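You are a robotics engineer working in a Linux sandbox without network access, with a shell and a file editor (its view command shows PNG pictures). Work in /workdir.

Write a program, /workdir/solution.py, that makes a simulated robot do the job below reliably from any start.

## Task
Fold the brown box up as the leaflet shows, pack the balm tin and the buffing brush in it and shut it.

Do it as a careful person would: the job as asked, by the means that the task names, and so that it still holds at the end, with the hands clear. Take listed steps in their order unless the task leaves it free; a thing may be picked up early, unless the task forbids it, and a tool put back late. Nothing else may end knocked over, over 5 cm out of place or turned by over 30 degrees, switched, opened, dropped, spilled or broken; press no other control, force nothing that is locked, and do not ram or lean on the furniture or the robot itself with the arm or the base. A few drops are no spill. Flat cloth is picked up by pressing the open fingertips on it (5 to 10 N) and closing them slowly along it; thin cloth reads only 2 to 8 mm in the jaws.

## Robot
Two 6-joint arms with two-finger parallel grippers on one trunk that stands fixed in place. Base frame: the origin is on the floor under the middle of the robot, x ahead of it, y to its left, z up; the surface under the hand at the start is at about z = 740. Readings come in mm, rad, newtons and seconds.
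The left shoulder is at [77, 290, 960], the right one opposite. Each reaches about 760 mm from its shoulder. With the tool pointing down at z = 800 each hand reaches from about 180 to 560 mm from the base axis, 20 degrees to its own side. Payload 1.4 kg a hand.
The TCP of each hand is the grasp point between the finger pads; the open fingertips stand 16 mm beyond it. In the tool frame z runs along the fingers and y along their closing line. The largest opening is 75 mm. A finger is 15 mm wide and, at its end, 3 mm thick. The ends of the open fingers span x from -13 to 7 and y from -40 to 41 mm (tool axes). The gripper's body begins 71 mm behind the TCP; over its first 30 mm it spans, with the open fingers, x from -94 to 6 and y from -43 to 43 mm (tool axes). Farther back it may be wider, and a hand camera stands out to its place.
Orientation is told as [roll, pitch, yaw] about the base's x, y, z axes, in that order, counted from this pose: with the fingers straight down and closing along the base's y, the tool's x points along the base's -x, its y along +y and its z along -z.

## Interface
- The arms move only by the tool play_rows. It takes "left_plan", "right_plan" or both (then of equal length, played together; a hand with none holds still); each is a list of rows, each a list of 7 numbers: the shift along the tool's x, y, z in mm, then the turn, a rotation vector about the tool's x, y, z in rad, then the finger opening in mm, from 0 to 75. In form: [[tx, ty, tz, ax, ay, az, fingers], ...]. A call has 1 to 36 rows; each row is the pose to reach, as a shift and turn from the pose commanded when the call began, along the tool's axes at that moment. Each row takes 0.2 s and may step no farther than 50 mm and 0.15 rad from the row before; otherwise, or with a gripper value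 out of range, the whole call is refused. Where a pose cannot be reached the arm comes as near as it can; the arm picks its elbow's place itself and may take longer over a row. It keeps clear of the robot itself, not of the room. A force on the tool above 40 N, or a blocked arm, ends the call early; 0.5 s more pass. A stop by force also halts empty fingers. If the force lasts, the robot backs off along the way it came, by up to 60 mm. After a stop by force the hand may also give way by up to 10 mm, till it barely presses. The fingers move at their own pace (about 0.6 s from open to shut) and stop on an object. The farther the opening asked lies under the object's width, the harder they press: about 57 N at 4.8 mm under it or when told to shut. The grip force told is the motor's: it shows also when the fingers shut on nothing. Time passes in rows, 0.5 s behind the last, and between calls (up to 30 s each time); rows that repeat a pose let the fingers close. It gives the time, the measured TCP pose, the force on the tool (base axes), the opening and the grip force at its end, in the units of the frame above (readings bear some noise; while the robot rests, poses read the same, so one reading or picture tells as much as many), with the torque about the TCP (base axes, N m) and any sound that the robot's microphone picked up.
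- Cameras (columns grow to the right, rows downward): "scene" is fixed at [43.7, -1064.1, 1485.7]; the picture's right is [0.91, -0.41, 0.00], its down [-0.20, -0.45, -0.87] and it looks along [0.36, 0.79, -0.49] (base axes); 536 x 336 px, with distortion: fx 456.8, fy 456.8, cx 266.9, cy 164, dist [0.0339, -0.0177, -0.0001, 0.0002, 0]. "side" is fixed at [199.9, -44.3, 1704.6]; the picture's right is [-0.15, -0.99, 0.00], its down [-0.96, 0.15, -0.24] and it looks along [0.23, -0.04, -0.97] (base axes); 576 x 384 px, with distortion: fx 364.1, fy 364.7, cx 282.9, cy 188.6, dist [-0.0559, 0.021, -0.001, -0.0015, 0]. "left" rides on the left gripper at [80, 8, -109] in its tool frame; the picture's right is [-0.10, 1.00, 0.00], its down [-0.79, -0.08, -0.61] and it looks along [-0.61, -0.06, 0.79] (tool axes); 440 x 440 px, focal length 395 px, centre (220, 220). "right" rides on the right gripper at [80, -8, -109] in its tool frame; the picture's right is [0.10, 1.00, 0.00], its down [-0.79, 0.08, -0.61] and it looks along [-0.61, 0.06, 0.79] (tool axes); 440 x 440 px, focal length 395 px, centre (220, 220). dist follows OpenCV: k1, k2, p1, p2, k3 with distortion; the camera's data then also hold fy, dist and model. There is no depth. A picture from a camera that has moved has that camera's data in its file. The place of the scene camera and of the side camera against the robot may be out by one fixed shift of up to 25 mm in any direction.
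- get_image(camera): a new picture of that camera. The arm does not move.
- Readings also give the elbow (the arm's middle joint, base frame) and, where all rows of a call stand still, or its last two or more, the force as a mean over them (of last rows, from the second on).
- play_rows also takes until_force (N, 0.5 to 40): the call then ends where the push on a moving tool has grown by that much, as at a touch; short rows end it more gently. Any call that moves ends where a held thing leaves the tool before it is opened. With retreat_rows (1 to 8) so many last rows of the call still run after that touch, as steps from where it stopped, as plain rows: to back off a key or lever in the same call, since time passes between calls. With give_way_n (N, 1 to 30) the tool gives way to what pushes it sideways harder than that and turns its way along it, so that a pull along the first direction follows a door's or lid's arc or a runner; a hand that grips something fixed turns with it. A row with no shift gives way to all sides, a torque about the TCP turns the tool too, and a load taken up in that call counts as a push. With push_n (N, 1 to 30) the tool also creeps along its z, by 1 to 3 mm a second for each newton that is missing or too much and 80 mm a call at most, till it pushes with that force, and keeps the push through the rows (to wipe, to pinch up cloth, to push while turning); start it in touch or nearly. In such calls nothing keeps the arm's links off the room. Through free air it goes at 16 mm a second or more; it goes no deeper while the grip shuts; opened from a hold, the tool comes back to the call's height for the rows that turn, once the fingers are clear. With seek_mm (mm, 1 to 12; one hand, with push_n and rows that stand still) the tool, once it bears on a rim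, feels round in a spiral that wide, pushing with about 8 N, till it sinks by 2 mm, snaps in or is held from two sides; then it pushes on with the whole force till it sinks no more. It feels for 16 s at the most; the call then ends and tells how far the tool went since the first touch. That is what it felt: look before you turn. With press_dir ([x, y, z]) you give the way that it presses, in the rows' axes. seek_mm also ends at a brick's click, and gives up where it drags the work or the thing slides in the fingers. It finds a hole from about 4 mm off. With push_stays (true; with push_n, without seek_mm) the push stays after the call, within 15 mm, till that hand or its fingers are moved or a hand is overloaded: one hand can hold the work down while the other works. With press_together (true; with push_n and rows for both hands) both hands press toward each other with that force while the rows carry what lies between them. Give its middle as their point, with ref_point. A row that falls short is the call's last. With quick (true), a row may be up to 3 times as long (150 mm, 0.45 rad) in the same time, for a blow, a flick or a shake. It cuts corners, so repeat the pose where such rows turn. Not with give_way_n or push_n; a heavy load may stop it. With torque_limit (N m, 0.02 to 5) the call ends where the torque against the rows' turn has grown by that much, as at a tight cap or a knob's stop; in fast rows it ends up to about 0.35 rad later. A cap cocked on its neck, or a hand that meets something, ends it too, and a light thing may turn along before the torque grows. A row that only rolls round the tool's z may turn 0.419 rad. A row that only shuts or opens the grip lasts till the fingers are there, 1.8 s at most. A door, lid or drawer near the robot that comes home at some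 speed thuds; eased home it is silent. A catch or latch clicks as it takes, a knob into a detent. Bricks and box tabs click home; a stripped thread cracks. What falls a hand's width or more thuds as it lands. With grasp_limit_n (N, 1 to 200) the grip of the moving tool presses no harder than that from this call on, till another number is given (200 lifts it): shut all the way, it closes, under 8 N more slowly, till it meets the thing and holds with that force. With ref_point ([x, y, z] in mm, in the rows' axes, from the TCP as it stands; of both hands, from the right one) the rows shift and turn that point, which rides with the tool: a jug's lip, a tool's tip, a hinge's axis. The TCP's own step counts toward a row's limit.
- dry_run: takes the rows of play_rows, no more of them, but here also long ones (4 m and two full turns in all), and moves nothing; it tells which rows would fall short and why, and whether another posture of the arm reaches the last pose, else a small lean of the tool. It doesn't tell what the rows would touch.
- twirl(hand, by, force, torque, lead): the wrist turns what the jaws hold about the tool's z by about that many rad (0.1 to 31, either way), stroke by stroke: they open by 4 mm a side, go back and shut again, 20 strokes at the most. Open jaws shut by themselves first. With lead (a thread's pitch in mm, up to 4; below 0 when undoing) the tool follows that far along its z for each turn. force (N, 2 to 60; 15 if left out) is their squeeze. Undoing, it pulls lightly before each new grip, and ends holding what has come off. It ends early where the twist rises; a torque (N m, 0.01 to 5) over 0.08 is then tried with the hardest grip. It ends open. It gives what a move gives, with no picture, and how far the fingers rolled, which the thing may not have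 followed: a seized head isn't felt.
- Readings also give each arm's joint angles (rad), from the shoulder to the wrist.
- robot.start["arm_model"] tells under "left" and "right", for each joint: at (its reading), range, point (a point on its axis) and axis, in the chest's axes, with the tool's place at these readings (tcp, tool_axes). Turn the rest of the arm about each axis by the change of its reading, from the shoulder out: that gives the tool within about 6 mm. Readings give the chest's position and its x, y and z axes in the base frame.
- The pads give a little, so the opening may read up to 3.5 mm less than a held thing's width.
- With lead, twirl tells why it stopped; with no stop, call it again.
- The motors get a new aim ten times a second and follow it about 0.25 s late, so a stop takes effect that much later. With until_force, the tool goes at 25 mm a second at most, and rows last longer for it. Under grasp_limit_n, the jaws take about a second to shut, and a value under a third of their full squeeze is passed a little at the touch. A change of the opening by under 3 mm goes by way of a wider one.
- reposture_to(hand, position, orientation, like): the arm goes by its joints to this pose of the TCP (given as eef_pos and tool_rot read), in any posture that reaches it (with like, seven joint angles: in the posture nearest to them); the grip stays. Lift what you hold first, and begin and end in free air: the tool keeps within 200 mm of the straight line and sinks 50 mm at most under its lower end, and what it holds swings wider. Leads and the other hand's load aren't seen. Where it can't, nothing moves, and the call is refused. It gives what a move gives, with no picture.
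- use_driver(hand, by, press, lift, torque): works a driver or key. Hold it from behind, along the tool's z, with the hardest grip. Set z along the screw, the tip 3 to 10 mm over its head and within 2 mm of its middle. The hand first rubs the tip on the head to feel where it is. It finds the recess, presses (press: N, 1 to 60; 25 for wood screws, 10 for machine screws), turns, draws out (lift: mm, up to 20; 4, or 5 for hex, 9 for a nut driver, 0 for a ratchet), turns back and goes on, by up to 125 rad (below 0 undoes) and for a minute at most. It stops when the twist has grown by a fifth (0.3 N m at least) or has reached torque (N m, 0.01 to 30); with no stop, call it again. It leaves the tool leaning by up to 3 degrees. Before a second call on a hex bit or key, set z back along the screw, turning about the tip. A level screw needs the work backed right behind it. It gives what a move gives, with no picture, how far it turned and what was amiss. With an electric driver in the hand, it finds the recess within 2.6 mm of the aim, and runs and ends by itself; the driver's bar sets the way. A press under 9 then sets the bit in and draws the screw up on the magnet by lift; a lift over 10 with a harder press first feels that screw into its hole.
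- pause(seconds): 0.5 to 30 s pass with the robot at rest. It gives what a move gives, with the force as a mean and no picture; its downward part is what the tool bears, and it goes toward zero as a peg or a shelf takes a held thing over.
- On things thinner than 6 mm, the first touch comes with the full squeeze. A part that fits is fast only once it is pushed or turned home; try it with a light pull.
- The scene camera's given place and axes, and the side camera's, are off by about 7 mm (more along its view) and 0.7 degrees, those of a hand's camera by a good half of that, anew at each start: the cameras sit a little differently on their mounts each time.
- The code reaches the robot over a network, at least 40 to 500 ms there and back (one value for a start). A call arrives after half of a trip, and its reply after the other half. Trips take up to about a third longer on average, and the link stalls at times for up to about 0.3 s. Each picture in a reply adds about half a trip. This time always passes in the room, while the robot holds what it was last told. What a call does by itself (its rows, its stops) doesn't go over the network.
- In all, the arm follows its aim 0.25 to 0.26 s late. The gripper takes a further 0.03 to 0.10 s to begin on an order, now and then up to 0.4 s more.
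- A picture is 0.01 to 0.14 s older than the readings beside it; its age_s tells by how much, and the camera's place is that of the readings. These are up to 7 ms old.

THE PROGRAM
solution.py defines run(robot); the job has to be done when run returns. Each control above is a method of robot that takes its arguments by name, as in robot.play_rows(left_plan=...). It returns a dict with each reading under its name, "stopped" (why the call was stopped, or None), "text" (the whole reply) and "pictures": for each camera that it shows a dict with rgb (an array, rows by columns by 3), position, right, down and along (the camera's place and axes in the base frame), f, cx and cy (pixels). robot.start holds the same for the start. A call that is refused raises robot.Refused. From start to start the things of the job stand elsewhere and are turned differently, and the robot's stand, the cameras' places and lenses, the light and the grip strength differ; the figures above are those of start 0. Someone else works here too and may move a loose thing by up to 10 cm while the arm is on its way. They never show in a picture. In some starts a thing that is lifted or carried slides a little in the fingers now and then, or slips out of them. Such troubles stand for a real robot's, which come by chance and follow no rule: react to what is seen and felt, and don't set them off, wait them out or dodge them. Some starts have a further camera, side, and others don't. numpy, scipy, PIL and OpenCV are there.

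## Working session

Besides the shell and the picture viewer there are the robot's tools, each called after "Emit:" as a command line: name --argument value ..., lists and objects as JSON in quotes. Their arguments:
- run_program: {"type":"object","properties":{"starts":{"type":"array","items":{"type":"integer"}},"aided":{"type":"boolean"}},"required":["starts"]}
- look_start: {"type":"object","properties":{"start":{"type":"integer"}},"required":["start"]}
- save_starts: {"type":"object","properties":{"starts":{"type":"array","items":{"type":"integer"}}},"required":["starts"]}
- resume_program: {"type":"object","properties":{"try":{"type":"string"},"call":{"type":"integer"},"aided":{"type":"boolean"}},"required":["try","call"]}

Start 0 reads:
time: 0.0
left_eef_pos: [310.2, 128.5, 974.0]
left_tool_rot: [0.002, -0.01, -0.008]
left_contact_force: [-0.6, 0.3, 0.2]
left_torque: [0.01, 0.01, 0.01]
left_finger_gap: 74.9
left_grip_force: 0.0
left_joint angles: [0.531, 0.255, 0.0, 1.559, 1.319, 1.576, 0.522]
left_elbow: [133.2, 255.7, 1216.2]
right_eef_pos: [289.5, -166.7, 984.6]
right_tool_rot: [0.009, -0.002, 0.009]
right_contact_force: [-0.5, -0.8, -0.1]
right_torque: [0.04, -0.01, -0.01]
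right_finger_gap: 75.1
right_grip_force: 0.0
right_joint angles: [0.452, 0.117, 0.0, 1.682, 1.337, 1.564, 0.442]
right_elbow: [105.8, -276.2, 1224.0]
chest position: [-0.0, -0.0, 960.1]
chest axes: [[1.0, -0.0002, 0.0], [0.0002, 1.0, 0.0], [0.0, 0.0, 1.0]]
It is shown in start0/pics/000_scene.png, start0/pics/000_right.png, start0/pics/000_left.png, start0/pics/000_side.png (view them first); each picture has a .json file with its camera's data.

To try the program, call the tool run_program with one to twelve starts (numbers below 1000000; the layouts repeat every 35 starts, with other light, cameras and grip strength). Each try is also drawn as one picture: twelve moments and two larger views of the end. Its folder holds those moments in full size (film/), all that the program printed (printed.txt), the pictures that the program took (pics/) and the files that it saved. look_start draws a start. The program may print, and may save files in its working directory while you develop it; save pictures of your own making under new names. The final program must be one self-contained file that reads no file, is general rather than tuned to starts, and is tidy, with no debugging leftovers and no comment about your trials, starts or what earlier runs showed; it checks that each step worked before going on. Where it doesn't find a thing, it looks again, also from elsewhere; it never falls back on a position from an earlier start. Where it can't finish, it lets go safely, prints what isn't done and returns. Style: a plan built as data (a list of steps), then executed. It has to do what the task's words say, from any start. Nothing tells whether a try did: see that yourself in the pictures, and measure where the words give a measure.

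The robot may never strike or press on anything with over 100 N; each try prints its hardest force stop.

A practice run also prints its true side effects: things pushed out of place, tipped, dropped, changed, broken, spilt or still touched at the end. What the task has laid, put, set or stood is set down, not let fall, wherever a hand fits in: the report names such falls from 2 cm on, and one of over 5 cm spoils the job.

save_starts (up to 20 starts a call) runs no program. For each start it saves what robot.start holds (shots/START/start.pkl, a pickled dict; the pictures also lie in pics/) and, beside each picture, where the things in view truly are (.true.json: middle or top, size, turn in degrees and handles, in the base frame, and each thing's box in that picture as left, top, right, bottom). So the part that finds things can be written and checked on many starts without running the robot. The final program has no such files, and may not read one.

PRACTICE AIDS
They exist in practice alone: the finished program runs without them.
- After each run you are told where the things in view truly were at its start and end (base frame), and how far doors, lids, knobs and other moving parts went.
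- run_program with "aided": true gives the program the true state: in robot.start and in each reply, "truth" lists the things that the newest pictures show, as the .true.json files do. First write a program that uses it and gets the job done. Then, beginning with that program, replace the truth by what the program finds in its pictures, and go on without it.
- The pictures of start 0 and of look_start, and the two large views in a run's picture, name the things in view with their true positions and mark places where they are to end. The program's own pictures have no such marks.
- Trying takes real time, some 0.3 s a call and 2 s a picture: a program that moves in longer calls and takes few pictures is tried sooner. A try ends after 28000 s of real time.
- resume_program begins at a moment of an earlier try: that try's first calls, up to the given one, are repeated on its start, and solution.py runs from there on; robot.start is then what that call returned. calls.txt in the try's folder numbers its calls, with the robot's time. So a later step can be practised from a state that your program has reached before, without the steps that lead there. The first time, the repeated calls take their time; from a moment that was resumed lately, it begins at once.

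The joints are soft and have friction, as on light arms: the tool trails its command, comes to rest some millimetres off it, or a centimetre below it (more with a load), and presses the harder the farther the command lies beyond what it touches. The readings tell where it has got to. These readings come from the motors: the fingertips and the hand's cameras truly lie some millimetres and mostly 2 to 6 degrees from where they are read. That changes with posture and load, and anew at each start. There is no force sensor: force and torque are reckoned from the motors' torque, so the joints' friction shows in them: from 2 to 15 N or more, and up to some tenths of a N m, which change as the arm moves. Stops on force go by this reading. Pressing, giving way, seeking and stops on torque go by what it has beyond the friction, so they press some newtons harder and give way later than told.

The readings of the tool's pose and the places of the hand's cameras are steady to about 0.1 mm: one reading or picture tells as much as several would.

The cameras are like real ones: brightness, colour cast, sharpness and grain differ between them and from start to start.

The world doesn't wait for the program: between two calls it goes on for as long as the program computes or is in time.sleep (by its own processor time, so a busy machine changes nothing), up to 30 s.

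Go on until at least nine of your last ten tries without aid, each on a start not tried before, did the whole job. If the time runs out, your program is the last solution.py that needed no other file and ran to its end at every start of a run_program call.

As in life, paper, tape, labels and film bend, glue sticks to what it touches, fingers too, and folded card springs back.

```bash
cd /workdir; ls -laR . | head -50; nproc; free -g; python3 --version; cat start0/pics/*.json
```

```text
.:
total 16
drwxr-xr-x  4 agent agent 4096 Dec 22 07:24 .
drwxr-xr-x 22 root  root  4096 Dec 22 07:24 ..
drwxr-xr-x  2 agent agent 4096 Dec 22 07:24 pics
drwxr-xr-x  3 agent agent 4096 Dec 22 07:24 start0

./pics:
total 8
drwxr-xr-x 2 agent agent 4096 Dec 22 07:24 .
drwxr-xr-x 4 agent agent 4096 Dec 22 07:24 ..

./start0:
total 12
drwxr-xr-x 3 agent agent 4096 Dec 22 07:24 .
drwxr-xr-x 4 agent agent 4096 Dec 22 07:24 ..
drwxr-xr-x 2 agent agent 4096 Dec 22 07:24 pics

./start0/pics:
total 1088
drwxr-xr-x 2 agent agent   4096 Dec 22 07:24 .
drwxr-xr-x 3 agent agent   4096 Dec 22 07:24 ..
-rw-r--r-- 1 agent agent    195 Jan  1  1970 000_left.json
-rw-r--r-- 1 agent agent 241782 Jan  1  1970 000_left.png
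-rw-r--r-- 1 agent agent    196 Jan  1  1970 000_right.json
-rw-r--r-- 1 agent agent 243446 Jan  1  1970 000_right.png
-rw-r--r-- 1 agent agent    275 Jan  1  1970 000_scene.json
-rw-r--r-- 1 agent agent 267604 Jan  1  1970 000_scene.png
-rw-r--r-- 1 agent agent    274 Jan  1  1970 000_side.json
-rw-r--r-- 1 agent agent 327277 Jan  1  1970 000_side.png
2
               total        used        free      shared  buff/cache   available
Mem:               3           0           3           0           0           3
Swap:              0           0           0
Python 3.13.15
{"position": [229.5, 136.2, 1082.0], "right": [0.1059, 0.9944, 0.002], "down": [0.7801, -0.0844, 0.6199], "along": [0.6166, -0.064, -0.7847], "f": 395.4, "cx": 220.0, "cy": 220.0, "age_s": 0.037}{"position": [208.6, -176.9, 1094.8], "right": [-0.1073, 0.9941, 0.0074], "down": [0.7846, 0.0802, 0.6149], "along": [0.6107, 0.0718, -0.7885], "f": 395.4, "cx": 220.0, "cy": 220.0, "age_s": 0.04}{"position": [43.7, -1064.1, 1485.7], "right": [0.9117, -0.4108, 0.0], "down": [-0.203, -0.4505, -0.8694], "along": [0.3571, 0.7926, -0.4941], "f": 456.8, "cx": 266.9, "cy": 164.0, "fy": 456.8, "dist": [0.0339, -0.0177, -0.0001, 0.0002, 0], "model": "radial", "age_s": 0.058}{"position": [199.9, -44.3, 1704.6], "right": [-0.1506, -0.9886, 0.0], "down": [-0.9607, 0.1464, -0.2358], "along": [0.2331, -0.0355, -0.9718], "f": 364.1, "cx": 282.9, "cy": 188.6, "fy": 364.7, "dist": [-0.0559, 0.021, -0.001, -0.0015, 0], "model": "radial", "age_s": 0.06}
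```

View /workdir/start0/pics/000_scene.png

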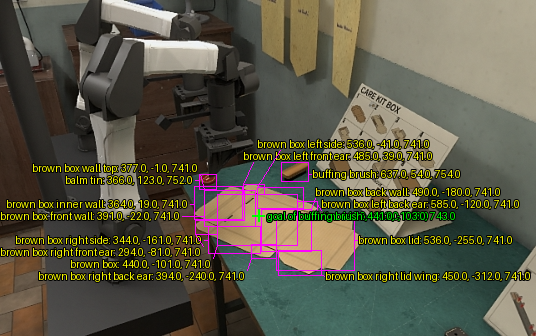

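View /workdir/start0/pics/000_right.png

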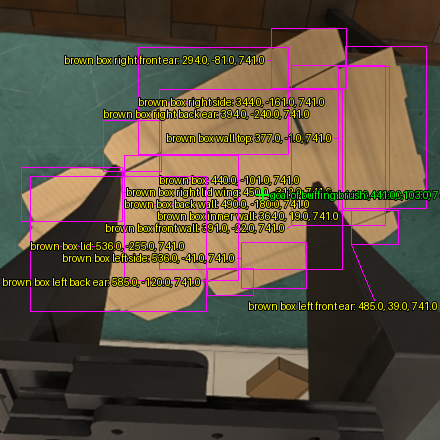

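View /workdir/start0/pics/000_left.png

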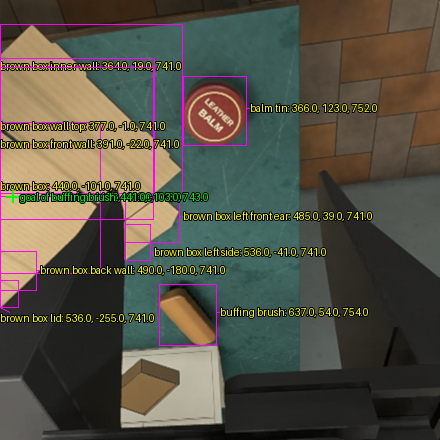

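View /workdir/start0/pics/000_side.png

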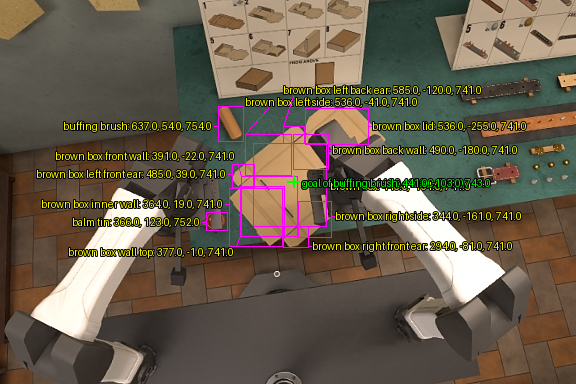

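Emit:
save_starts --starts '[0,1,2,3,4,5,6,7,8,9,10,11,12,13,14,15,16,17,18,19]'

```text
shots/0: start.pkl, pics/000_scene.true.json, pics/000_right.true.json, pics/000_left.true.json, pics/000_side.true.json
shots/1: start.pkl, pics/000_scene.true.json, pics/000_right.true.json, pics/000_left.true.json, pics/000_side.true.json
shots/2: start.pkl, pics/000_scene.true.json, pics/000_right.true.json, pics/000_left.true.json, pics/000_side.true.json
shots/3: start.pkl, pics/000_scene.true.json, pics/000_right.true.json, pics/000_left.true.json, pics/000_side.true.json
shots/4: start.pkl, pics/000_scene.true.json, pics/000_right.true.json, pics/000_left.true.json, pics/000_side.true.json
shots/5: start.pkl, pics/000_scene.true.json, pics/000_right.true.json, pics/000_left.true.json, pics/000_side.true.json
shots/6: start.pkl, pics/000_scene.true.json, pics/000_right.true.json, pics/000_left.true.json, pics/000_side.true.json
shots/7: start.pkl, pics/000_scene.true.json, pics/000_right.true.json, pics/000_left.true.json, pics/000_side.true.json
shots/8: start.pkl, pics/000_scene.true.json, pics/000_right.true.json, pics/000_left.true.json, pics/000_side.true.json
shots/9: start.pkl, pics/000_scene.true.json, pics/000_right.true.json, pics/000_left.true.json, pics/000_side.true.json
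shots/10: start.pkl, pics/000_scene.true.json, pics/000_right.true.json, pics/000_left.true.json, pics/000_side.true.json
shots/11: start.pkl, pics/000_scene.true.json, pics/000_right.true.json, pics/000_left.true.json, pics/000_side.true.json
shots/12: start.pkl, pics/000_scene.true.json, pics/000_right.true.json, pics/000_left.true.json, pics/000_side.true.json
shots/13: start.pkl, pics/000_scene.true.json, pics/000_right.true.json, pics/000_left.true.json, pics/000_side.true.json
shots/14: start.pkl, pics/000_scene.true.json, pics/000_right.true.json, pics/000_left.true.json, pics/000_side.true.json
shots/15: start.pkl, pics/000_scene.true.json, pics/000_right.true.json, pics/000_left.true.json, pics/000_side.true.json
shots/16: start.pkl, pics/000_scene.true.json, pics/000_right.true.json, pics/000_left.true.json, pics/000_side.true.json
shots/17: start.pkl, pics/000_scene.true.json, pics/000_right.true.json, pics/000_left.true.json, pics/000_side.true.json
shots/18: start.pkl, pics/000_scene.true.json, pics/000_right.true.json, pics/000_left.true.json, pics/000_side.true.json
shots/19: start.pkl, pics/000_scene.true.json, pics/000_right.true.json, pics/000_left.true.json, pics/000_side.true.json
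```

```bash
cd /workdir; ls shots/0 shots/0/pics; cat shots/0/pics/000_side.true.json; python3 -c "
import pickle
d=pickle.load(open('shots/0/start.pkl','rb'))
for k,v in d.items():
    if k=='pictures':
        for c,p in v.items(): print(c,{a:(b if a!='rgb' else b.shape) for a,b in p.items()})
    else: print(k,':',v)
"
```

```text
shots/0:
pics
start.pkl

shots/0/pics:
000_left.json
000_left.png
000_left.true.json
000_right.json
000_right.png
000_right.true.json
000_scene.json
000_scene.png
000_scene.true.json
000_side.json
000_side.png
000_side.true.json
{"time_s": 0.0, "things": [{"name": "brown box", "centre": [440.0, -101.0, 741.0], "size": [183.0, 143.0, 3.0], "yaw": -148.0, "tilt": 0, "foot_top_z": [740.0, 743.0], "box": [253, 143, 326, 226]}, {"name": "balm tin", "centre": [366.0, 123.0, 752.0], "size": [53.0, 53.0, 25.0], "yaw": 37.0, "tilt": 0, "foot_top_z": [740.0, 765.0], "box": [206, 212, 227, 230]}, {"name": "brown box inside", "top": [441.0, -103.0, 743.0], "size": [156.0, 106.0], "yaw": -148.0}, {"name": "buffing brush", "centre": [637.0, 54.0, 754.0], "size": [104.0, 36.0, 29.0], "yaw": 19.0, "tilt": 0, "foot_top_z": [740.0, 769.0], "box": [218, 106, 243, 141]}, {"name": "brown box right side", "centre": [344.0, -161.0, 741.0], "moves": "turns", "axis": [-0.53, 0.85, 0.0], "pivot": [363.0, -150.0, 741.0], "now": 0.0, "shut_open": [90.0, 0.0], "box": [298, 201, 331, 237]}, {"name": "brown box right front ear", "centre": [294.0, -81.0, 741.0], "handles": [[286.0, -61.0, 741.0]], "moves": "turns", "axis": [0.85, 0.53, 0.0], "pivot": [308.0, -104.0, 741.0], "now": -0.0, "shut_open": [90.0, 0.0], "box": [283, 226, 308, 247]}, {"name": "brown box inner wall", "centre": [364.0, 19.0, 741.0], "handles": [[358.0, 31.0, 741.0]], "moves": "turns", "axis": [0.85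, 0.53, 0.0], "pivot": [376.0, 1.0, 741.0], "now": 0.0, "shut_open": [90.0, 0.0], "box": [229, 188, 282, 246]}, {"name": "brown box wall top", "centre": [377.0, -1.0, 741.0], "moves": "turns", "axis": [0.85, 0.53, 0.0], "pivot": [379.0, -4.0, 741.0], "now": -0.0, "shut_open": [90.0, 0.0], "box": [240, 186, 284, 236]}, {"name": "brown box right back ear", "centre": [394.0, -240.0, 741.0], "handles": [[407.0, -253.0, 741.0]], "moves": "turns", "axis": [-0.85, -0.53, 0.0], "pivot": [380.0, -220.0, 741.0], "now": 0.0, "shut_open": [90.0, 0.0]}, {"name": "brown box front wall", "centre": [391.0, -22.0, 741.0], "moves": "turns", "axis": [0.85, 0.53, 0.0], "pivot": [402.0, -41.0, 741.0], "now": -0.0, "shut_open": [90.0, 0.0], "box": [241, 176, 297, 236]}, {"name": "brown box left front ear", "centre": [485.0, 39.0, 741.0], "handles": [[467.0, 52.0, 741.0]], "moves": "turns", "axis": [0.85, 0.53, 0.0], "pivot": [500.0, 17.0, 741.0], "now": -0.0, "shut_open": [90.0, 0.0], "box": [232, 164, 254, 187]}, {"name": "brown box back wall", "centre": [490.0, -180.0, 741.0], "moves": "turns", "axis": [-0.85, -0.53, 0.0], "pivot": [478.0, -162.0, 741.0], "now": -0.0, "shut_open": [90.0, 0.0], "box": [293, 134, 328, 169]}, {"name": "brown box right lid wing", "centre": [450.0, -312.0, 741.0], "handles": [[446.0, -326.0, 741.0]], "moves": "turns", "axis": [-0.53, 0.85, 0.0], "pivot": [463.0, -301.0, 741.0], "now": 0.0, "shut_open": [90.0, 0.0]}, {"name": "brown box lid", "centre": [536.0, -255.0, 741.0], "moves": "turns", "axis": [-0.85, -0.53, 0.0], "pivot": [501.0, -199.0, 741.0], "now": 0.0, "shut_open": [90.0, 0.0], "box": [305, 108, 368, 144]}, {"name": "brown box left side", "centre": [536.0, -41.0, 741.0], "moves": "turns", "axis": [0.53, -0.85, 0.0], "pivot": [518.0, -53.0, 741.0], "now":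 0.0, "shut_open": [90.0, 0.0], "box": [245, 134, 291, 175]}, {"name": "brown box left back ear", "centre": [585.0, -120.0, 741.0], "handles": [[587.0, -140.0, 741.0]], "moves": "turns", "axis": [-0.85, -0.53, 0.0], "pivot": [573.0, -99.0, 741.0], "now": 0.0, "shut_open": [90.0, 0.0], "box": [283, 126, 304, 143]}]}stopped : None
text : time: 0.0
left_eef_pos: [310.2, 128.5, 974.0]
left_tool_rot: [0.002, -0.01, -0.008]
left_contact_force: [-0.6, 0.3, 0.2]
left_torque: [0.01, 0.01, 0.01]
left_finger_gap: 74.9
left_grip_force: 0.0
left_joint angles: [0.531, 0.255, 0.0, 1.559, 1.319, 1.576, 0.522]
left_elbow: [133.2, 255.7, 1216.2]
right_eef_pos: [289.5, -166.7, 984.6]
right_tool_rot: [0.009, -0.002, 0.009]
right_contact_force: [-0.5, -0.8, -0.1]
right_torque: [0.04, -0.01, -0.01]
right_finger_gap: 75.1
right_grip_force: 0.0
right_joint angles: [0.452, 0.117, 0.0, 1.682, 1.337, 1.564, 0.442]
right_elbow: [105.8, -276.2, 1224.0]
chest position: [-0.0, -0.0, 960.1]
chest axes: [[1.0, -0.0002, 0.0], [0.0002, 1.0, 0.0], [0.0, 0.0, 1.0]]
time : 0.0
left_eef_pos : [310.2, 128.5, 974.0]
left_tool_rot : [0.002, -0.01, -0.008]
left_contact_force : [-0.6, 0.3, 0.2]
left_torque : [0.01, 0.01, 0.01]
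left_finger_gap : 74.9
left_grip_force : 0.0
left_joint angles : [0.531, 0.255, 0.0, 1.559, 1.319, 1.576, 0.522]
left_elbow : [133.2, 255.7, 1216.2]
right_eef_pos : [289.5, -166.7, 984.6]
right_tool_rot : [0.009, -0.002, 0.009]
right_contact_force : [-0.5, -0.8, -0.1]
right_torque : [0.04, -0.01, -0.01]
right_finger_gap : 75.1
right_grip_force : 0.0
right_joint angles : [0.452, 0.117, 0.0, 1.682, 1.337, 1.564, 0.442]
right_elbow : [105.8, -276.2, 1224.0]
chest position : [-0.0, -0.0, 960.1]
chest axes : [[1.0, -0.0002, 0.0], [0.0002, 1.0, 0.0], [0.0, 0.0, 1.0]]
scene {'position': array([   43.7, -1064.1,  1485.7]), 'right': array([ 0.9117, -0.4108,  0.    ]), 'down': array([-0.203 , -0.4505, -0.8694]), 'along': array([ 0.3571,  0.7926, -0.4941]), 'f': 456.8, 'cx': 266.9, 'cy': 164.0, 'fy': 456.8, 'dist': array([ 0.0339, -0.0177, -0.0001,  0.0002,  0.    ]), 'model': 'radial', 'age_s': 0.058, 'rgb': (336, 536, 3)}
right {'position': array([ 208.6, -176.9, 1094.8]), 'right': array([-0.1073,  0.9941,  0.0074]), 'down': array([0.7846, 0.0802, 0.6149]), 'along': array([ 0.6107,  0.0718, -0.7885]), 'f': 395.4, 'cx': 220.0, 'cy': 220.0, 'age_s': 0.04, 'rgb': (440, 440, 3)}
left {'position': array([ 229.5,  136.2, 1082. ]), 'right': array([0.1059, 0.9944, 0.002 ]), 'down': array([ 0.7801, -0.0844,  0.6199]), 'along': array([ 0.6166, -0.064 , -0.7847]), 'f': 395.4, 'cx': 220.0, 'cy': 220.0, 'age_s': 0.037, 'rgb': (440, 440, 3)}
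side {'position': array([ 199.9,  -44.3, 1704.6]), 'right': array([-0.1506, -0.9886,  0.    ]), 'down': array([-0.9607,  0.1464, -0.2358]), 'along': array([ 0.2331, -0.0355, -0.9718]), 'f': 364.1, 'cx': 282.9, 'cy': 188.6, 'fy': 364.7, 'dist': array([-0.0559,  0.021 , -0.001 , -0.0015,  0.    ]), 'model': 'radial', 'age_s': 0.06, 'rgb': (384, 576, 3)}
arm_model : {'left': {'at': [0.53145, 0.25464, 0.0, 1.55893, 1.32017, 1.57673, 0.52255], 'range': [[-2.58309, 3.01942], [-1.53589, 2.05949], [0.0, 0.0], [0.03491, 3.05433], [-1.53589, 1.53589], [0.03491, 3.10669], [-2.05949, 2.05949]], 'point': [[60.0, 300.0, -40.9], [77.2, 289.8, 0.0], [77.2, 289.8, 0.0], [134.6, 256.1, 255.5], [352.0, 128.3, 254.8], [386.6, 108.0, 181.2], [352.9, 128.1, 145.5]], 'axis': [[0.0, 0.0, -1.0], [0.5068, 0.8621, 0.0], [0.0, 0.0, 0.0], [0.5068, 0.8621, 0.0], [0.5068, 0.8621, 0.0], [0.8621, -0.5068, 0.0079], [-0.0098, -0.0011, 1.0]], 'slides': [False, False, False, False, False, False, False], 'tcp': [310.2, 128.6, 14.1], 'tool_axes': [[-0.9999, 0.0089, -0.0098], [0.0088, 1.0, 0.0012], [0.0098, 0.0011, -1.0]]}, 'right': {'at': [0.45169, 0.11729, 0.0, 1.68215, 1.33657, 1.56451, 0.44209], 'range': [[-2.58309, 3.01942], [-1.53589, 2.05949], [0.0, 0.0], [0.03491, 3.05433], [-1.53589, 1.53589], [0.03491, 3.10669], [-2.05949, 2.05949]], 'point': [[60.0, -300.0, -40.9], [78.0, -291.2, 0.0], [78.0, -291.2, 0.0], [105.8, -277.8, 262.2], [332.7, -167.7, 265.1], [368.6, -150.3, 191.3], [333.2, -167.3, 155.8]], 'axis': [[0.0, 0.0, 1.0], [-0.4364, 0.8997, 0.0], [0.0, 0.0, 0.0], [-0.4364, 0.8997, 0.0], [-0.4364, 0.8997, 0.0], [-0.8997, -0.4364, -0.0055], [0.0023, 0.008, -1.0]], 'slides': [False, False, False, False, False, False, False], 'tcp': [289.5, -166.6, 24.7], 'tool_axes': [[-1.0, -0.0096, -0.0024], [-0.0096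, 0.9999, 0.008], [0.0023, 0.008, -1.0]]}}
```

Emit:
save_starts --starts '[20,21,22,23,24,25,26,27,28,29,30,31,32,33,34]'

```text
shots/20: start.pkl, pics/000_scene.true.json, pics/000_right.true.json, pics/000_left.true.json, pics/000_side.true.json
shots/21: start.pkl, pics/000_scene.true.json, pics/000_right.true.json, pics/000_left.true.json, pics/000_side.true.json
shots/22: start.pkl, pics/000_scene.true.json, pics/000_right.true.json, pics/000_left.true.json, pics/000_side.true.json
shots/23: start.pkl, pics/000_scene.true.json, pics/000_right.true.json, pics/000_left.true.json, pics/000_side.true.json
shots/24: start.pkl, pics/000_scene.true.json, pics/000_right.true.json, pics/000_left.true.json, pics/000_side.true.json
shots/25: start.pkl, pics/000_scene.true.json, pics/000_right.true.json, pics/000_left.true.json, pics/000_side.true.json
shots/26: start.pkl, pics/000_scene.true.json, pics/000_right.true.json, pics/000_left.true.json, pics/000_side.true.json
shots/27: start.pkl, pics/000_scene.true.json, pics/000_right.true.json, pics/000_left.true.json, pics/000_side.true.json
shots/28: start.pkl, pics/000_scene.true.json, pics/000_right.true.json, pics/000_left.true.json, pics/000_side.true.json
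shots/29: start.pkl, pics/000_scene.true.json, pics/000_right.true.json, pics/000_left.true.json, pics/000_side.true.json
shots/30: start.pkl, pics/000_scene.true.json, pics/000_right.true.json, pics/000_left.true.json, pics/000_side.true.json
shots/31: start.pkl, pics/000_scene.true.json, pics/000_right.true.json, pics/000_left.true.json, pics/000_side.true.json
shots/32: start.pkl, pics/000_scene.true.json, pics/000_right.true.json, pics/000_left.true.json, pics/000_side.true.json
shots/33: start.pkl, pics/000_scene.true.json, pics/000_right.true.json, pics/000_left.true.json, pics/000_side.true.json
shots/34: start.pkl, pics/000_scene.true.json, pics/000_right.true.json, pics/000_left.true.json, pics/000_side.true.json
```

```bash
cd /workdir; mkdir -p v tools; cat > tools/mont.py <<'E'
import sys,cv2,numpy as np
def mont(files,out,cols,scale=1,labels=None):
    ims=[cv2.imread(f) if isinstance(f,str) else f for f in files]
    ims=[cv2.resize(i,None,fx=scale,fy=scale,interpolation=cv2.INTER_CUBIC if scale>1 else cv2.INTER_AREA) for i in ims]
    h=max(i.shape[0] for i in ims);w=max(i.shape[1] for i in ims)
    rows=(len(ims)+cols-1)//cols
    M=np.zeros((rows*h,cols*w,3),np.uint8)
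    for k,i in enumerate(ims):
        r,c=divmod(k,cols);M[r*h:r*h+i.shape[0],c*w:c*w+i.shape[1]]=i
        l=labels[k] if labels else (files[k].split('/')[-1] if isinstance(files[k],str) else '')
        cv2.putText(M,str(l),(c*w+3,r*h+14),0,0.45,(0,255,255),1)
    cv2.imwrite(out,M)
if __name__=='__main__':
    mont(sys.argv[4:],sys.argv[1],int(sys.argv[2]),float(sys.argv[3]))
E
python3 tools/mont.py v/a.png 2 1.7 shots/0/pics/000_{scene,side,left,right}.png
python3 - <<'E'
import json,glob,pickle
for s in range(35):
    T={}
    for f in glob.glob(f'shots/{s}/pics/*.true.json'):
        for t in json.load(open(f))['things']: T[t['name']]=t
    d=pickle.load(open(f'shots/{s}/start.pkl','rb'))
    g=lambda n:(T[n]['centre'],T[n]['size'],T[n]['yaw']) if n in T else None
    print(s,list(d['pictures'].keys()),g('brown box'),g('balm tin'),g('buffing brush'),[k for k in T if not k.startswith('brown box') and k not in('balm tin','buffing brush')], d['chest position'])
E
```

```text
0 ['scene', 'right', 'left', 'side'] ([440.0, -101.0, 741.0], [183.0, 143.0, 3.0], -148.0) ([366.0, 123.0, 752.0], [53.0, 53.0, 25.0], 37.0) ([637.0, 54.0, 754.0], [104.0, 36.0, 29.0], 19.0) [] [-0.0, -0.0, 960.1]
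1 ['scene', 'right', 'left', 'side'] ([412.0, -324.0, 741.0], [183.0, 143.0, 3.0], -2.0) ([268.0, -36.0, 752.0], [53.0, 53.0, 25.0], -130.0) ([490.0, 17.0, 754.0], [104.0, 36.0, 29.0], -149.0) [] [-0.2, 0.2, 959.9]
2 ['scene', 'right', 'left', 'side'] ([524.0, -291.0, 741.0], [183.0, 143.0, 3.0], 158.0) ([473.0, -17.0, 752.0], [53.0, 53.0, 25.0], -130.0) ([595.0, -9.0, 754.0], [104.0, 36.0, 29.0], -140.0) [] [-0.1, -0.2, 959.9]
3 ['scene', 'right', 'left', 'side'] ([431.0, -93.0, 741.0], [183.0, 143.0, 3.0], 144.0) ([441.0, 124.0, 752.0], [53.0, 53.0, 25.0], -102.0) ([564.0, 168.0, 754.0], [104.0, 36.0, 29.0], -71.0) [] [0.0, -0.1, 960.2]
4 ['scene', 'right', 'left', 'side'] ([402.0, -195.0, 741.0], [183.0, 143.0, 3.0], 145.0) ([452.0, 48.0, 752.0], [53.0, 53.0, 25.0], -75.0) ([592.0, -42.0, 754.0], [104.0, 36.0, 29.0], 151.0) [] [0.0, -0.1, 960.0]
5 ['scene', 'right', 'left', 'side'] ([420.0, -127.0, 741.0], [183.0, 143.0, 3.0], -150.0) ([437.0, 128.0, 752.0], [53.0, 53.0, 25.0], 175.0) ([557.0, 97.0, 754.0], [104.0, 36.0, 29.0], -133.0) [] [-0.1, -0.1, 959.9]
6 ['scene', 'right', 'left', 'side'] ([479.0, -288.0, 741.0], [183.0, 143.0, 3.0], -173.0) ([361.0, -30.0, 752.0], [53.0, 53.0, 25.0], 99.0) ([479.0, -36.0, 754.0], [104.0, 36.0, 29.0], 34.0) [] [-0.0, 0.2, 960.0]
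7 ['scene', 'right', 'left', 'side'] ([473.0, -292.0, 741.0], [183.0, 143.0, 3.0], 154.0) ([518.0, 70.0, 752.0], [53.0, 53.0, 25.0], 100.0) ([557.0, -80.0, 754.0], [104.0, 36.0, 29.0], 136.0) ['buckle tab', 'strap rest', 'washer rest', 'backing strap'] [0.2, -0.1, 960.0]
8 ['scene', 'right', 'left', 'side'] ([398.0, -85.0, 741.0], [183.0, 143.0, 3.0], 145.0) ([328.0, 111.0, 752.0], [53.0, 53.0, 25.0], -15.0) ([579.0, 92.0, 754.0], [104.0, 36.0, 29.0], 16.0) [] [-0.2, -0.0, 959.9]
9 ['scene', 'right', 'left', 'side'] ([475.0, -56.0, 741.0], [183.0, 143.0, 3.0], 161.0) ([467.0, 187.0, 752.0], [53.0, 53.0, 25.0], -96.0) ([631.0, 161.0, 754.0], [104.0, 36.0, 29.0], -67.0) [] [0.0, -0.0, 960.1]
10 ['scene', 'right', 'left', 'side'] ([506.0, -308.0, 741.0], [183.0, 143.0, 3.0], -156.0) ([487.0, -28.0, 752.0], [53.0, 53.0, 25.0], 1.0) ([607.0, -11.0, 754.0], [104.0, 36.0, 29.0], -39.0) [] [-0.2, -0.1, 960.0]
11 ['scene', 'right', 'left', 'side'] ([466.0, -161.0, 741.0], [183.0, 143.0, 3.0], 176.0) ([588.0, 85.0, 752.0], [53.0, 53.0, 25.0], 172.0) ([467.0, 132.0, 754.0], [104.0, 36.0, 29.0], -129.0) ['buckle tab', 'strap rest', 'washer rest', 'backing strap', 'face strap'] [0.0, 0.2, 960.0]
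12 ['scene', 'right', 'left', 'side'] ([533.0, -150.0, 741.0], [183.0, 143.0, 3.0], 125.0) ([343.0, 113.0, 752.0], [53.0, 53.0, 25.0], -76.0) ([496.0, 96.0, 754.0], [104.0, 36.0, 29.0], -119.0) [] [0.1, 0.0, 960.1]
13 ['scene', 'right', 'left', 'side'] ([468.0, -138.0, 741.0], [183.0, 143.0, 3.0], -169.0) ([693.0, 111.0, 752.0], [53.0, 53.0, 25.0], 16.0) ([543.0, 93.0, 754.0], [104.0, 36.0, 29.0], -9.0) [] [-0.0, 0.1, 960.0]
14 ['scene', 'right', 'left', 'side'] ([411.0, -161.0, 741.0], [183.0, 143.0, 3.0], 147.0) ([370.0, 50.0, 752.0], [53.0, 53.0, 25.0], 47.0) ([640.0, 42.0, 754.0], [104.0, 36.0, 29.0], 13.0) [] [-0.1, -0.0, 959.9]
15 ['scene', 'right', 'left', 'side'] ([518.0, -192.0, 741.0], [183.0, 143.0, 3.0], -4.0) ([422.0, 124.0, 752.0], [53.0, 53.0, 25.0], -159.0) ([716.0, 70.0, 754.0], [104.0, 36.0, 29.0], -27.0) [] [-0.1, -0.1, 960.0]
16 ['scene', 'right', 'left', 'side'] ([477.0, -265.0, 741.0], [183.0, 143.0, 3.0], -149.0) ([621.0, -57.0, 752.0], [53.0, 53.0, 25.0], 135.0) ([483.0, 68.0, 754.0], [104.0, 36.0, 29.0], 76.0) [] [-0.1, -0.0, 959.8]
17 ['scene', 'right', 'left', 'side'] ([460.0, -143.0, 741.0], [183.0, 143.0, 3.0], -164.0) ([312.0, 211.0, 752.0], [53.0, 53.0, 25.0], -38.0) ([416.0, 74.0, 754.0], [104.0, 36.0, 29.0], -7.0) [] [0.0, -0.1, 960.0]
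18 ['scene', 'right', 'left', 'side'] ([383.0, -266.0, 741.0], [183.0, 143.0, 3.0], 152.0) ([263.0, -5.0, 752.0], [53.0, 53.0, 25.0], 168.0) ([382.0, 25.0, 754.0], [104.0, 36.0, 29.0], -62.0) [] [0.0, -0.0, 959.9]
19 ['scene', 'right', 'left', 'side'] ([322.0, -53.0, 741.0], [183.0, 143.0, 3.0], -165.0) ([333.0, 213.0, 752.0], [53.0, 53.0, 25.0], -101.0) ([494.0, 198.0, 754.0], [104.0, 36.0, 29.0], 55.0) [] [0.1, 0.1, 959.9]
20 ['scene', 'right', 'left', 'side'] ([527.0, -208.0, 741.0], [183.0, 143.0, 3.0], 150.0) ([426.0, -7.0, 752.0], [53.0, 53.0, 25.0], 63.0) ([651.0, 103.0, 754.0], [104.0, 36.0, 29.0], 7.0) [] [0.1, -0.1, 960.0]
21 ['scene', 'right', 'left', 'side'] ([491.0, -242.0, 741.0], [183.0, 143.0, 3.0], -26.0) ([419.0, 46.0, 752.0], [53.0, 53.0, 25.0], 55.0) ([556.0, 95.0, 754.0], [104.0, 36.0, 29.0], -61.0) [] [0.2, 0.1, 959.9]
22 ['scene', 'right', 'left', 'side'] ([346.0, -163.0, 741.0], [183.0, 143.0, 3.0], -157.0) ([261.0, 89.0, 752.0], [53.0, 53.0, 25.0], -95.0) ([382.0, 73.0, 754.0], [104.0, 36.0, 29.0], 140.0) [] [-0.0, -0.1, 959.9]
23 ['scene', 'right', 'left', 'side'] ([363.0, -75.0, 741.0], [183.0, 143.0, 3.0], -177.0) ([330.0, 222.0, 752.0], [53.0, 53.0, 25.0], -144.0) ([536.0, 161.0, 754.0], [104.0, 36.0, 29.0], 28.0) [] [-0.1, -0.1, 960.1]
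24 ['scene', 'right', 'left', 'side'] ([487.0, -137.0, 741.0], [183.0, 143.0, 3.0], 158.0) ([466.0, 91.0, 752.0], [53.0, 53.0, 25.0], -174.0) ([603.0, 75.0, 754.0], [104.0, 36.0, 29.0], -44.0) [] [-0.3, -0.0, 960.0]
25 ['scene', 'right', 'left', 'side'] ([528.0, -194.0, 741.0], [183.0, 143.0, 3.0], 143.0) ([396.0, 131.0, 752.0], [53.0, 53.0, 25.0], 179.0) ([603.0, 63.0, 754.0], [104.0, 36.0, 29.0], -174.0) [] [0.1, -0.2, 960.0]
26 ['scene', 'right', 'left', 'side'] ([507.0, 288.0, 741.0], [183.0, 143.0, 3.0], -140.0) ([280.0, 276.0, 752.0], [53.0, 53.0, 25.0], -46.0) ([532.0, 524.0, 754.0], [104.0, 36.0, 29.0], -172.0) [] [-0.0, 0.0, 959.9]
27 ['scene', 'right', 'left', 'side'] ([424.0, -321.0, 741.0], [183.0, 143.0, 3.0], 10.0) ([308.0, 63.0, 752.0], [53.0, 53.0, 25.0], 136.0) ([290.0, -53.0, 754.0], [104.0, 36.0, 29.0], 62.0) [] [0.2, 0.0, 960.1]
28 ['scene', 'right', 'left', 'side'] ([418.0, -280.0, 741.0], [183.0, 143.0, 3.0], 171.0) ([530.0, 25.0, 752.0], [53.0, 53.0, 25.0], 85.0) ([441.0, 4.0, 754.0], [104.0, 36.0, 29.0], -113.0) ['buckle tab', 'strap rest', 'washer rest'] [0.0, 0.0, 959.9]
29 ['scene', 'right', 'left', 'side'] ([488.0, -268.0, 741.0], [183.0, 143.0, 3.0], -7.0) ([440.0, 83.0, 752.0], [53.0, 53.0, 25.0], 6.0) ([605.0, 86.0, 754.0], [104.0, 36.0, 29.0], -75.0) [] [-0.1, 0.1, 959.9]
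30 ['scene', 'right', 'left', 'side'] ([374.0, -250.0, 741.0], [183.0, 143.0, 3.0], 10.0) ([374.0, 144.0, 752.0], [53.0, 53.0, 25.0], 77.0) ([567.0, 47.0, 754.0], [104.0, 36.0, 29.0], -37.0) [] [-0.1, 0.0, 960.1]
31 ['scene', 'right', 'left', 'side'] ([422.0, -185.0, 741.0], [183.0, 143.0, 3.0], -177.0) ([359.0, 41.0, 752.0], [53.0, 53.0, 25.0], -15.0) ([312.0, 149.0, 754.0], [104.0, 36.0, 29.0], -13.0) [] [-0.1, 0.0, 960.2]
32 ['scene', 'right', 'left', 'side'] ([326.0, -186.0, 741.0], [183.0, 143.0, 3.0], -161.0) ([402.0, 74.0, 752.0], [53.0, 53.0, 25.0], 168.0) ([574.0, -15.0, 754.0], [104.0, 36.0, 29.0], 177.0) [] [-0.2, 0.0, 960.0]
33 ['scene', 'right', 'left', 'side'] ([410.0, -238.0, 741.0], [183.0, 143.0, 3.0], -171.0) ([324.0, 51.0, 752.0], [53.0, 53.0, 25.0], -40.0) ([578.0, -16.0, 754.0], [104.0, 36.0, 29.0], -168.0) [] [0.1, -0.0, 960.0]
34 ['scene', 'right', 'left', 'side'] ([495.0, -293.0, 741.0], [183.0, 143.0, 3.0], -27.0) ([361.0, -4.0, 752.0], [53.0, 53.0, 25.0], 131.0) ([494.0, 59.0, 754.0], [104.0, 36.0, 29.0], 84.0) [] [0.1, 0.1, 960.1]
```

View /workdir/v/a.png

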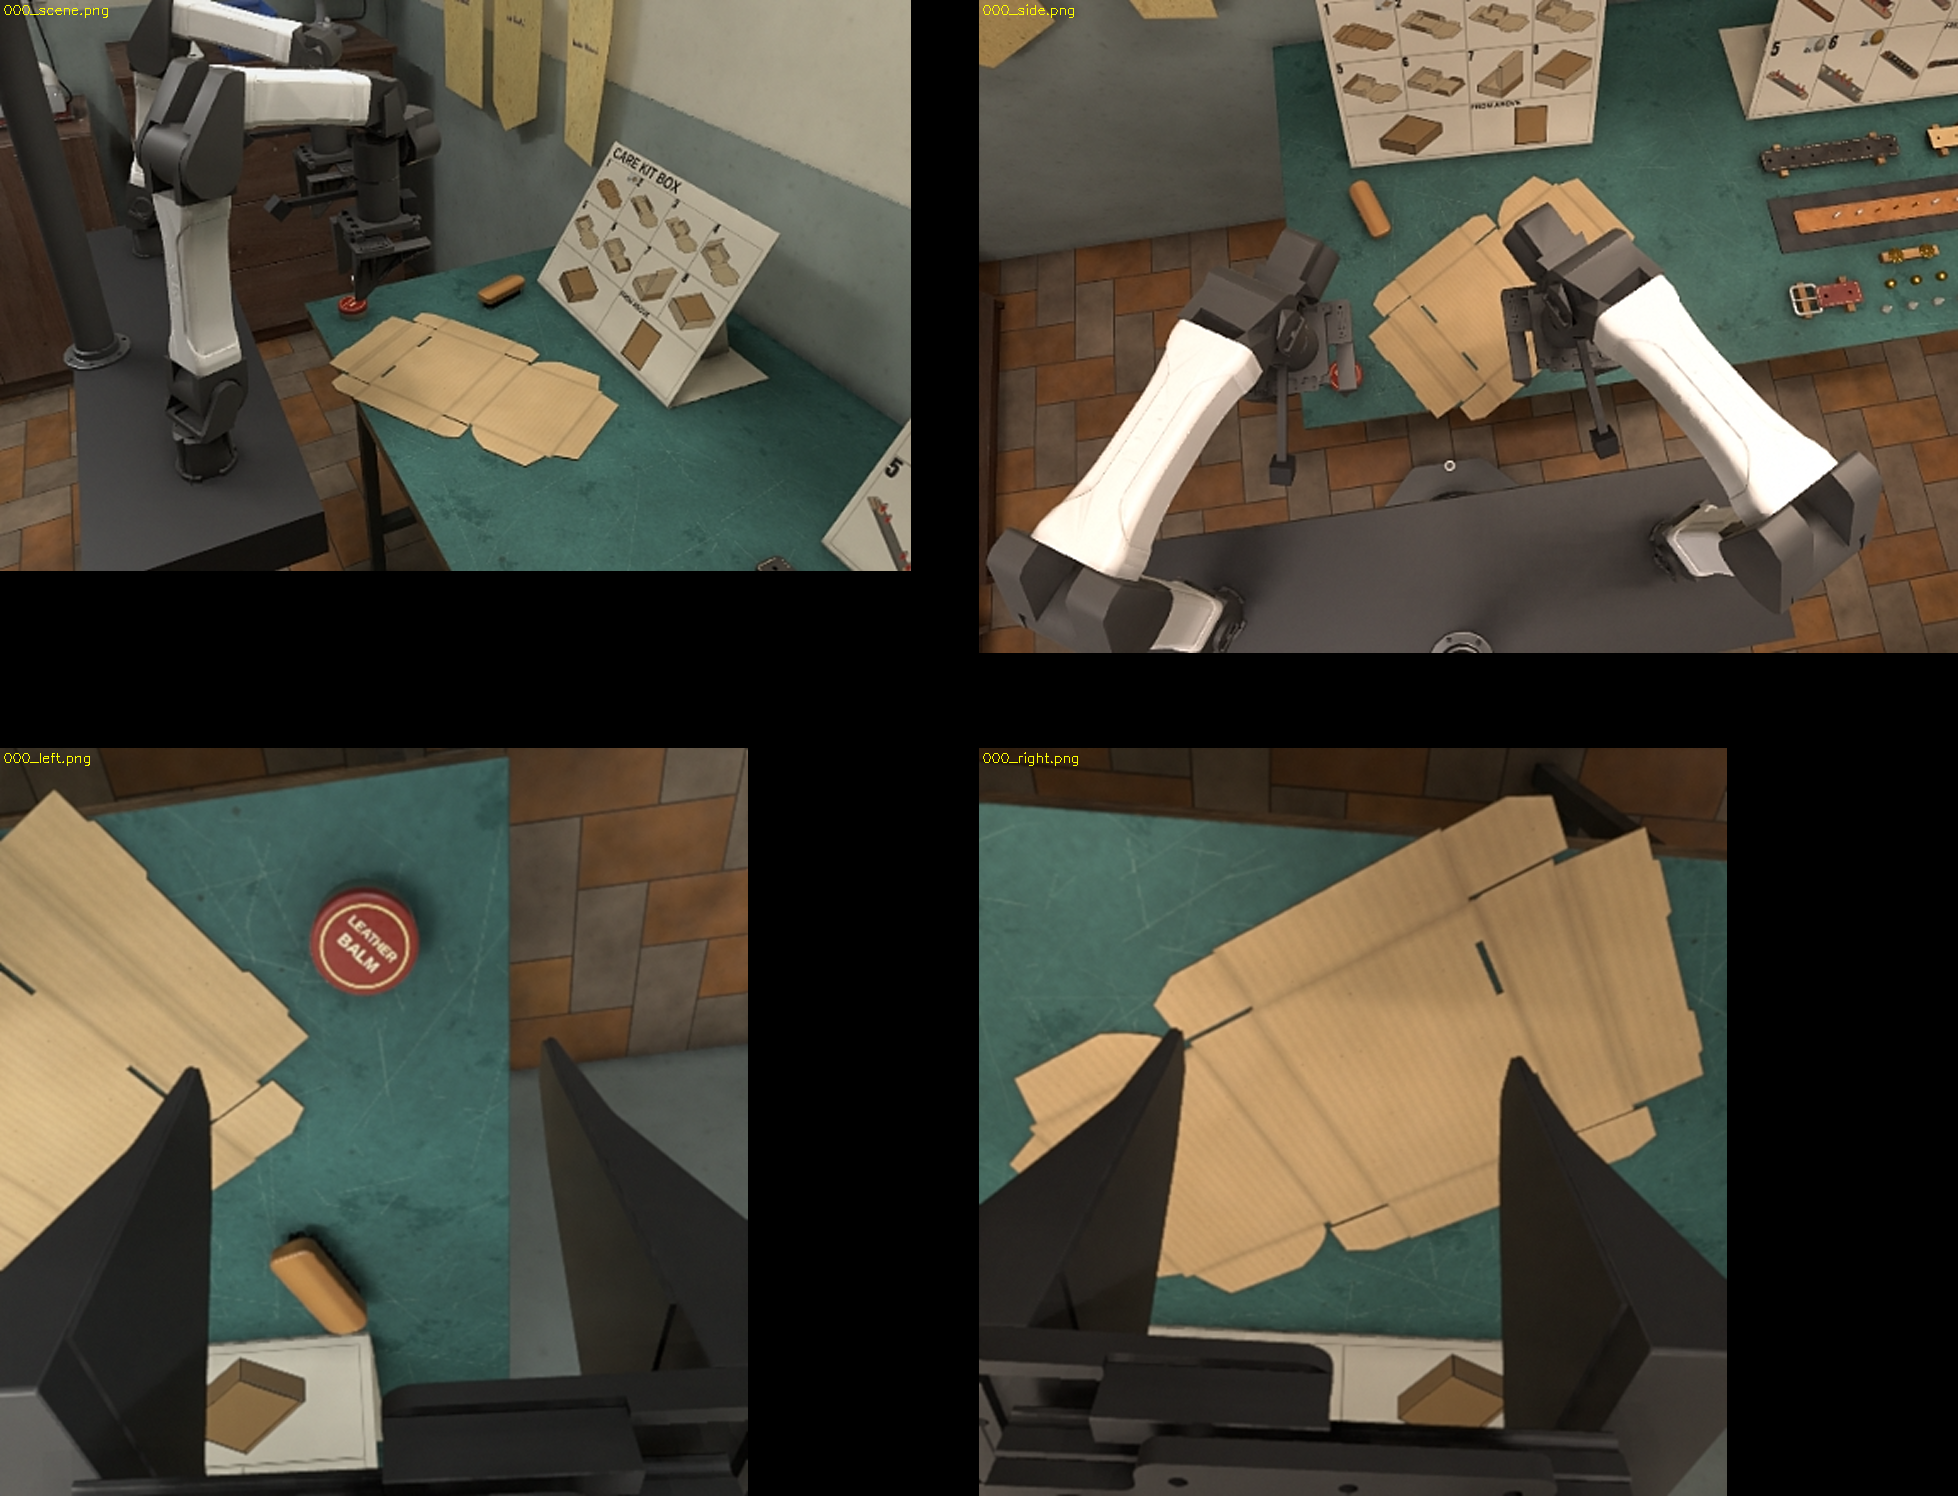

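```bash
cd /workdir; python3 - <<'E'
import sys; sys.path.insert(0,'tools')
from mont import *
mont([f'shots/{s}/pics/000_side.png' for s in range(35)],'v/a.png',6,0.55,labels=[str(s) for s in range(35)])
E
```

```text
(no output)
```

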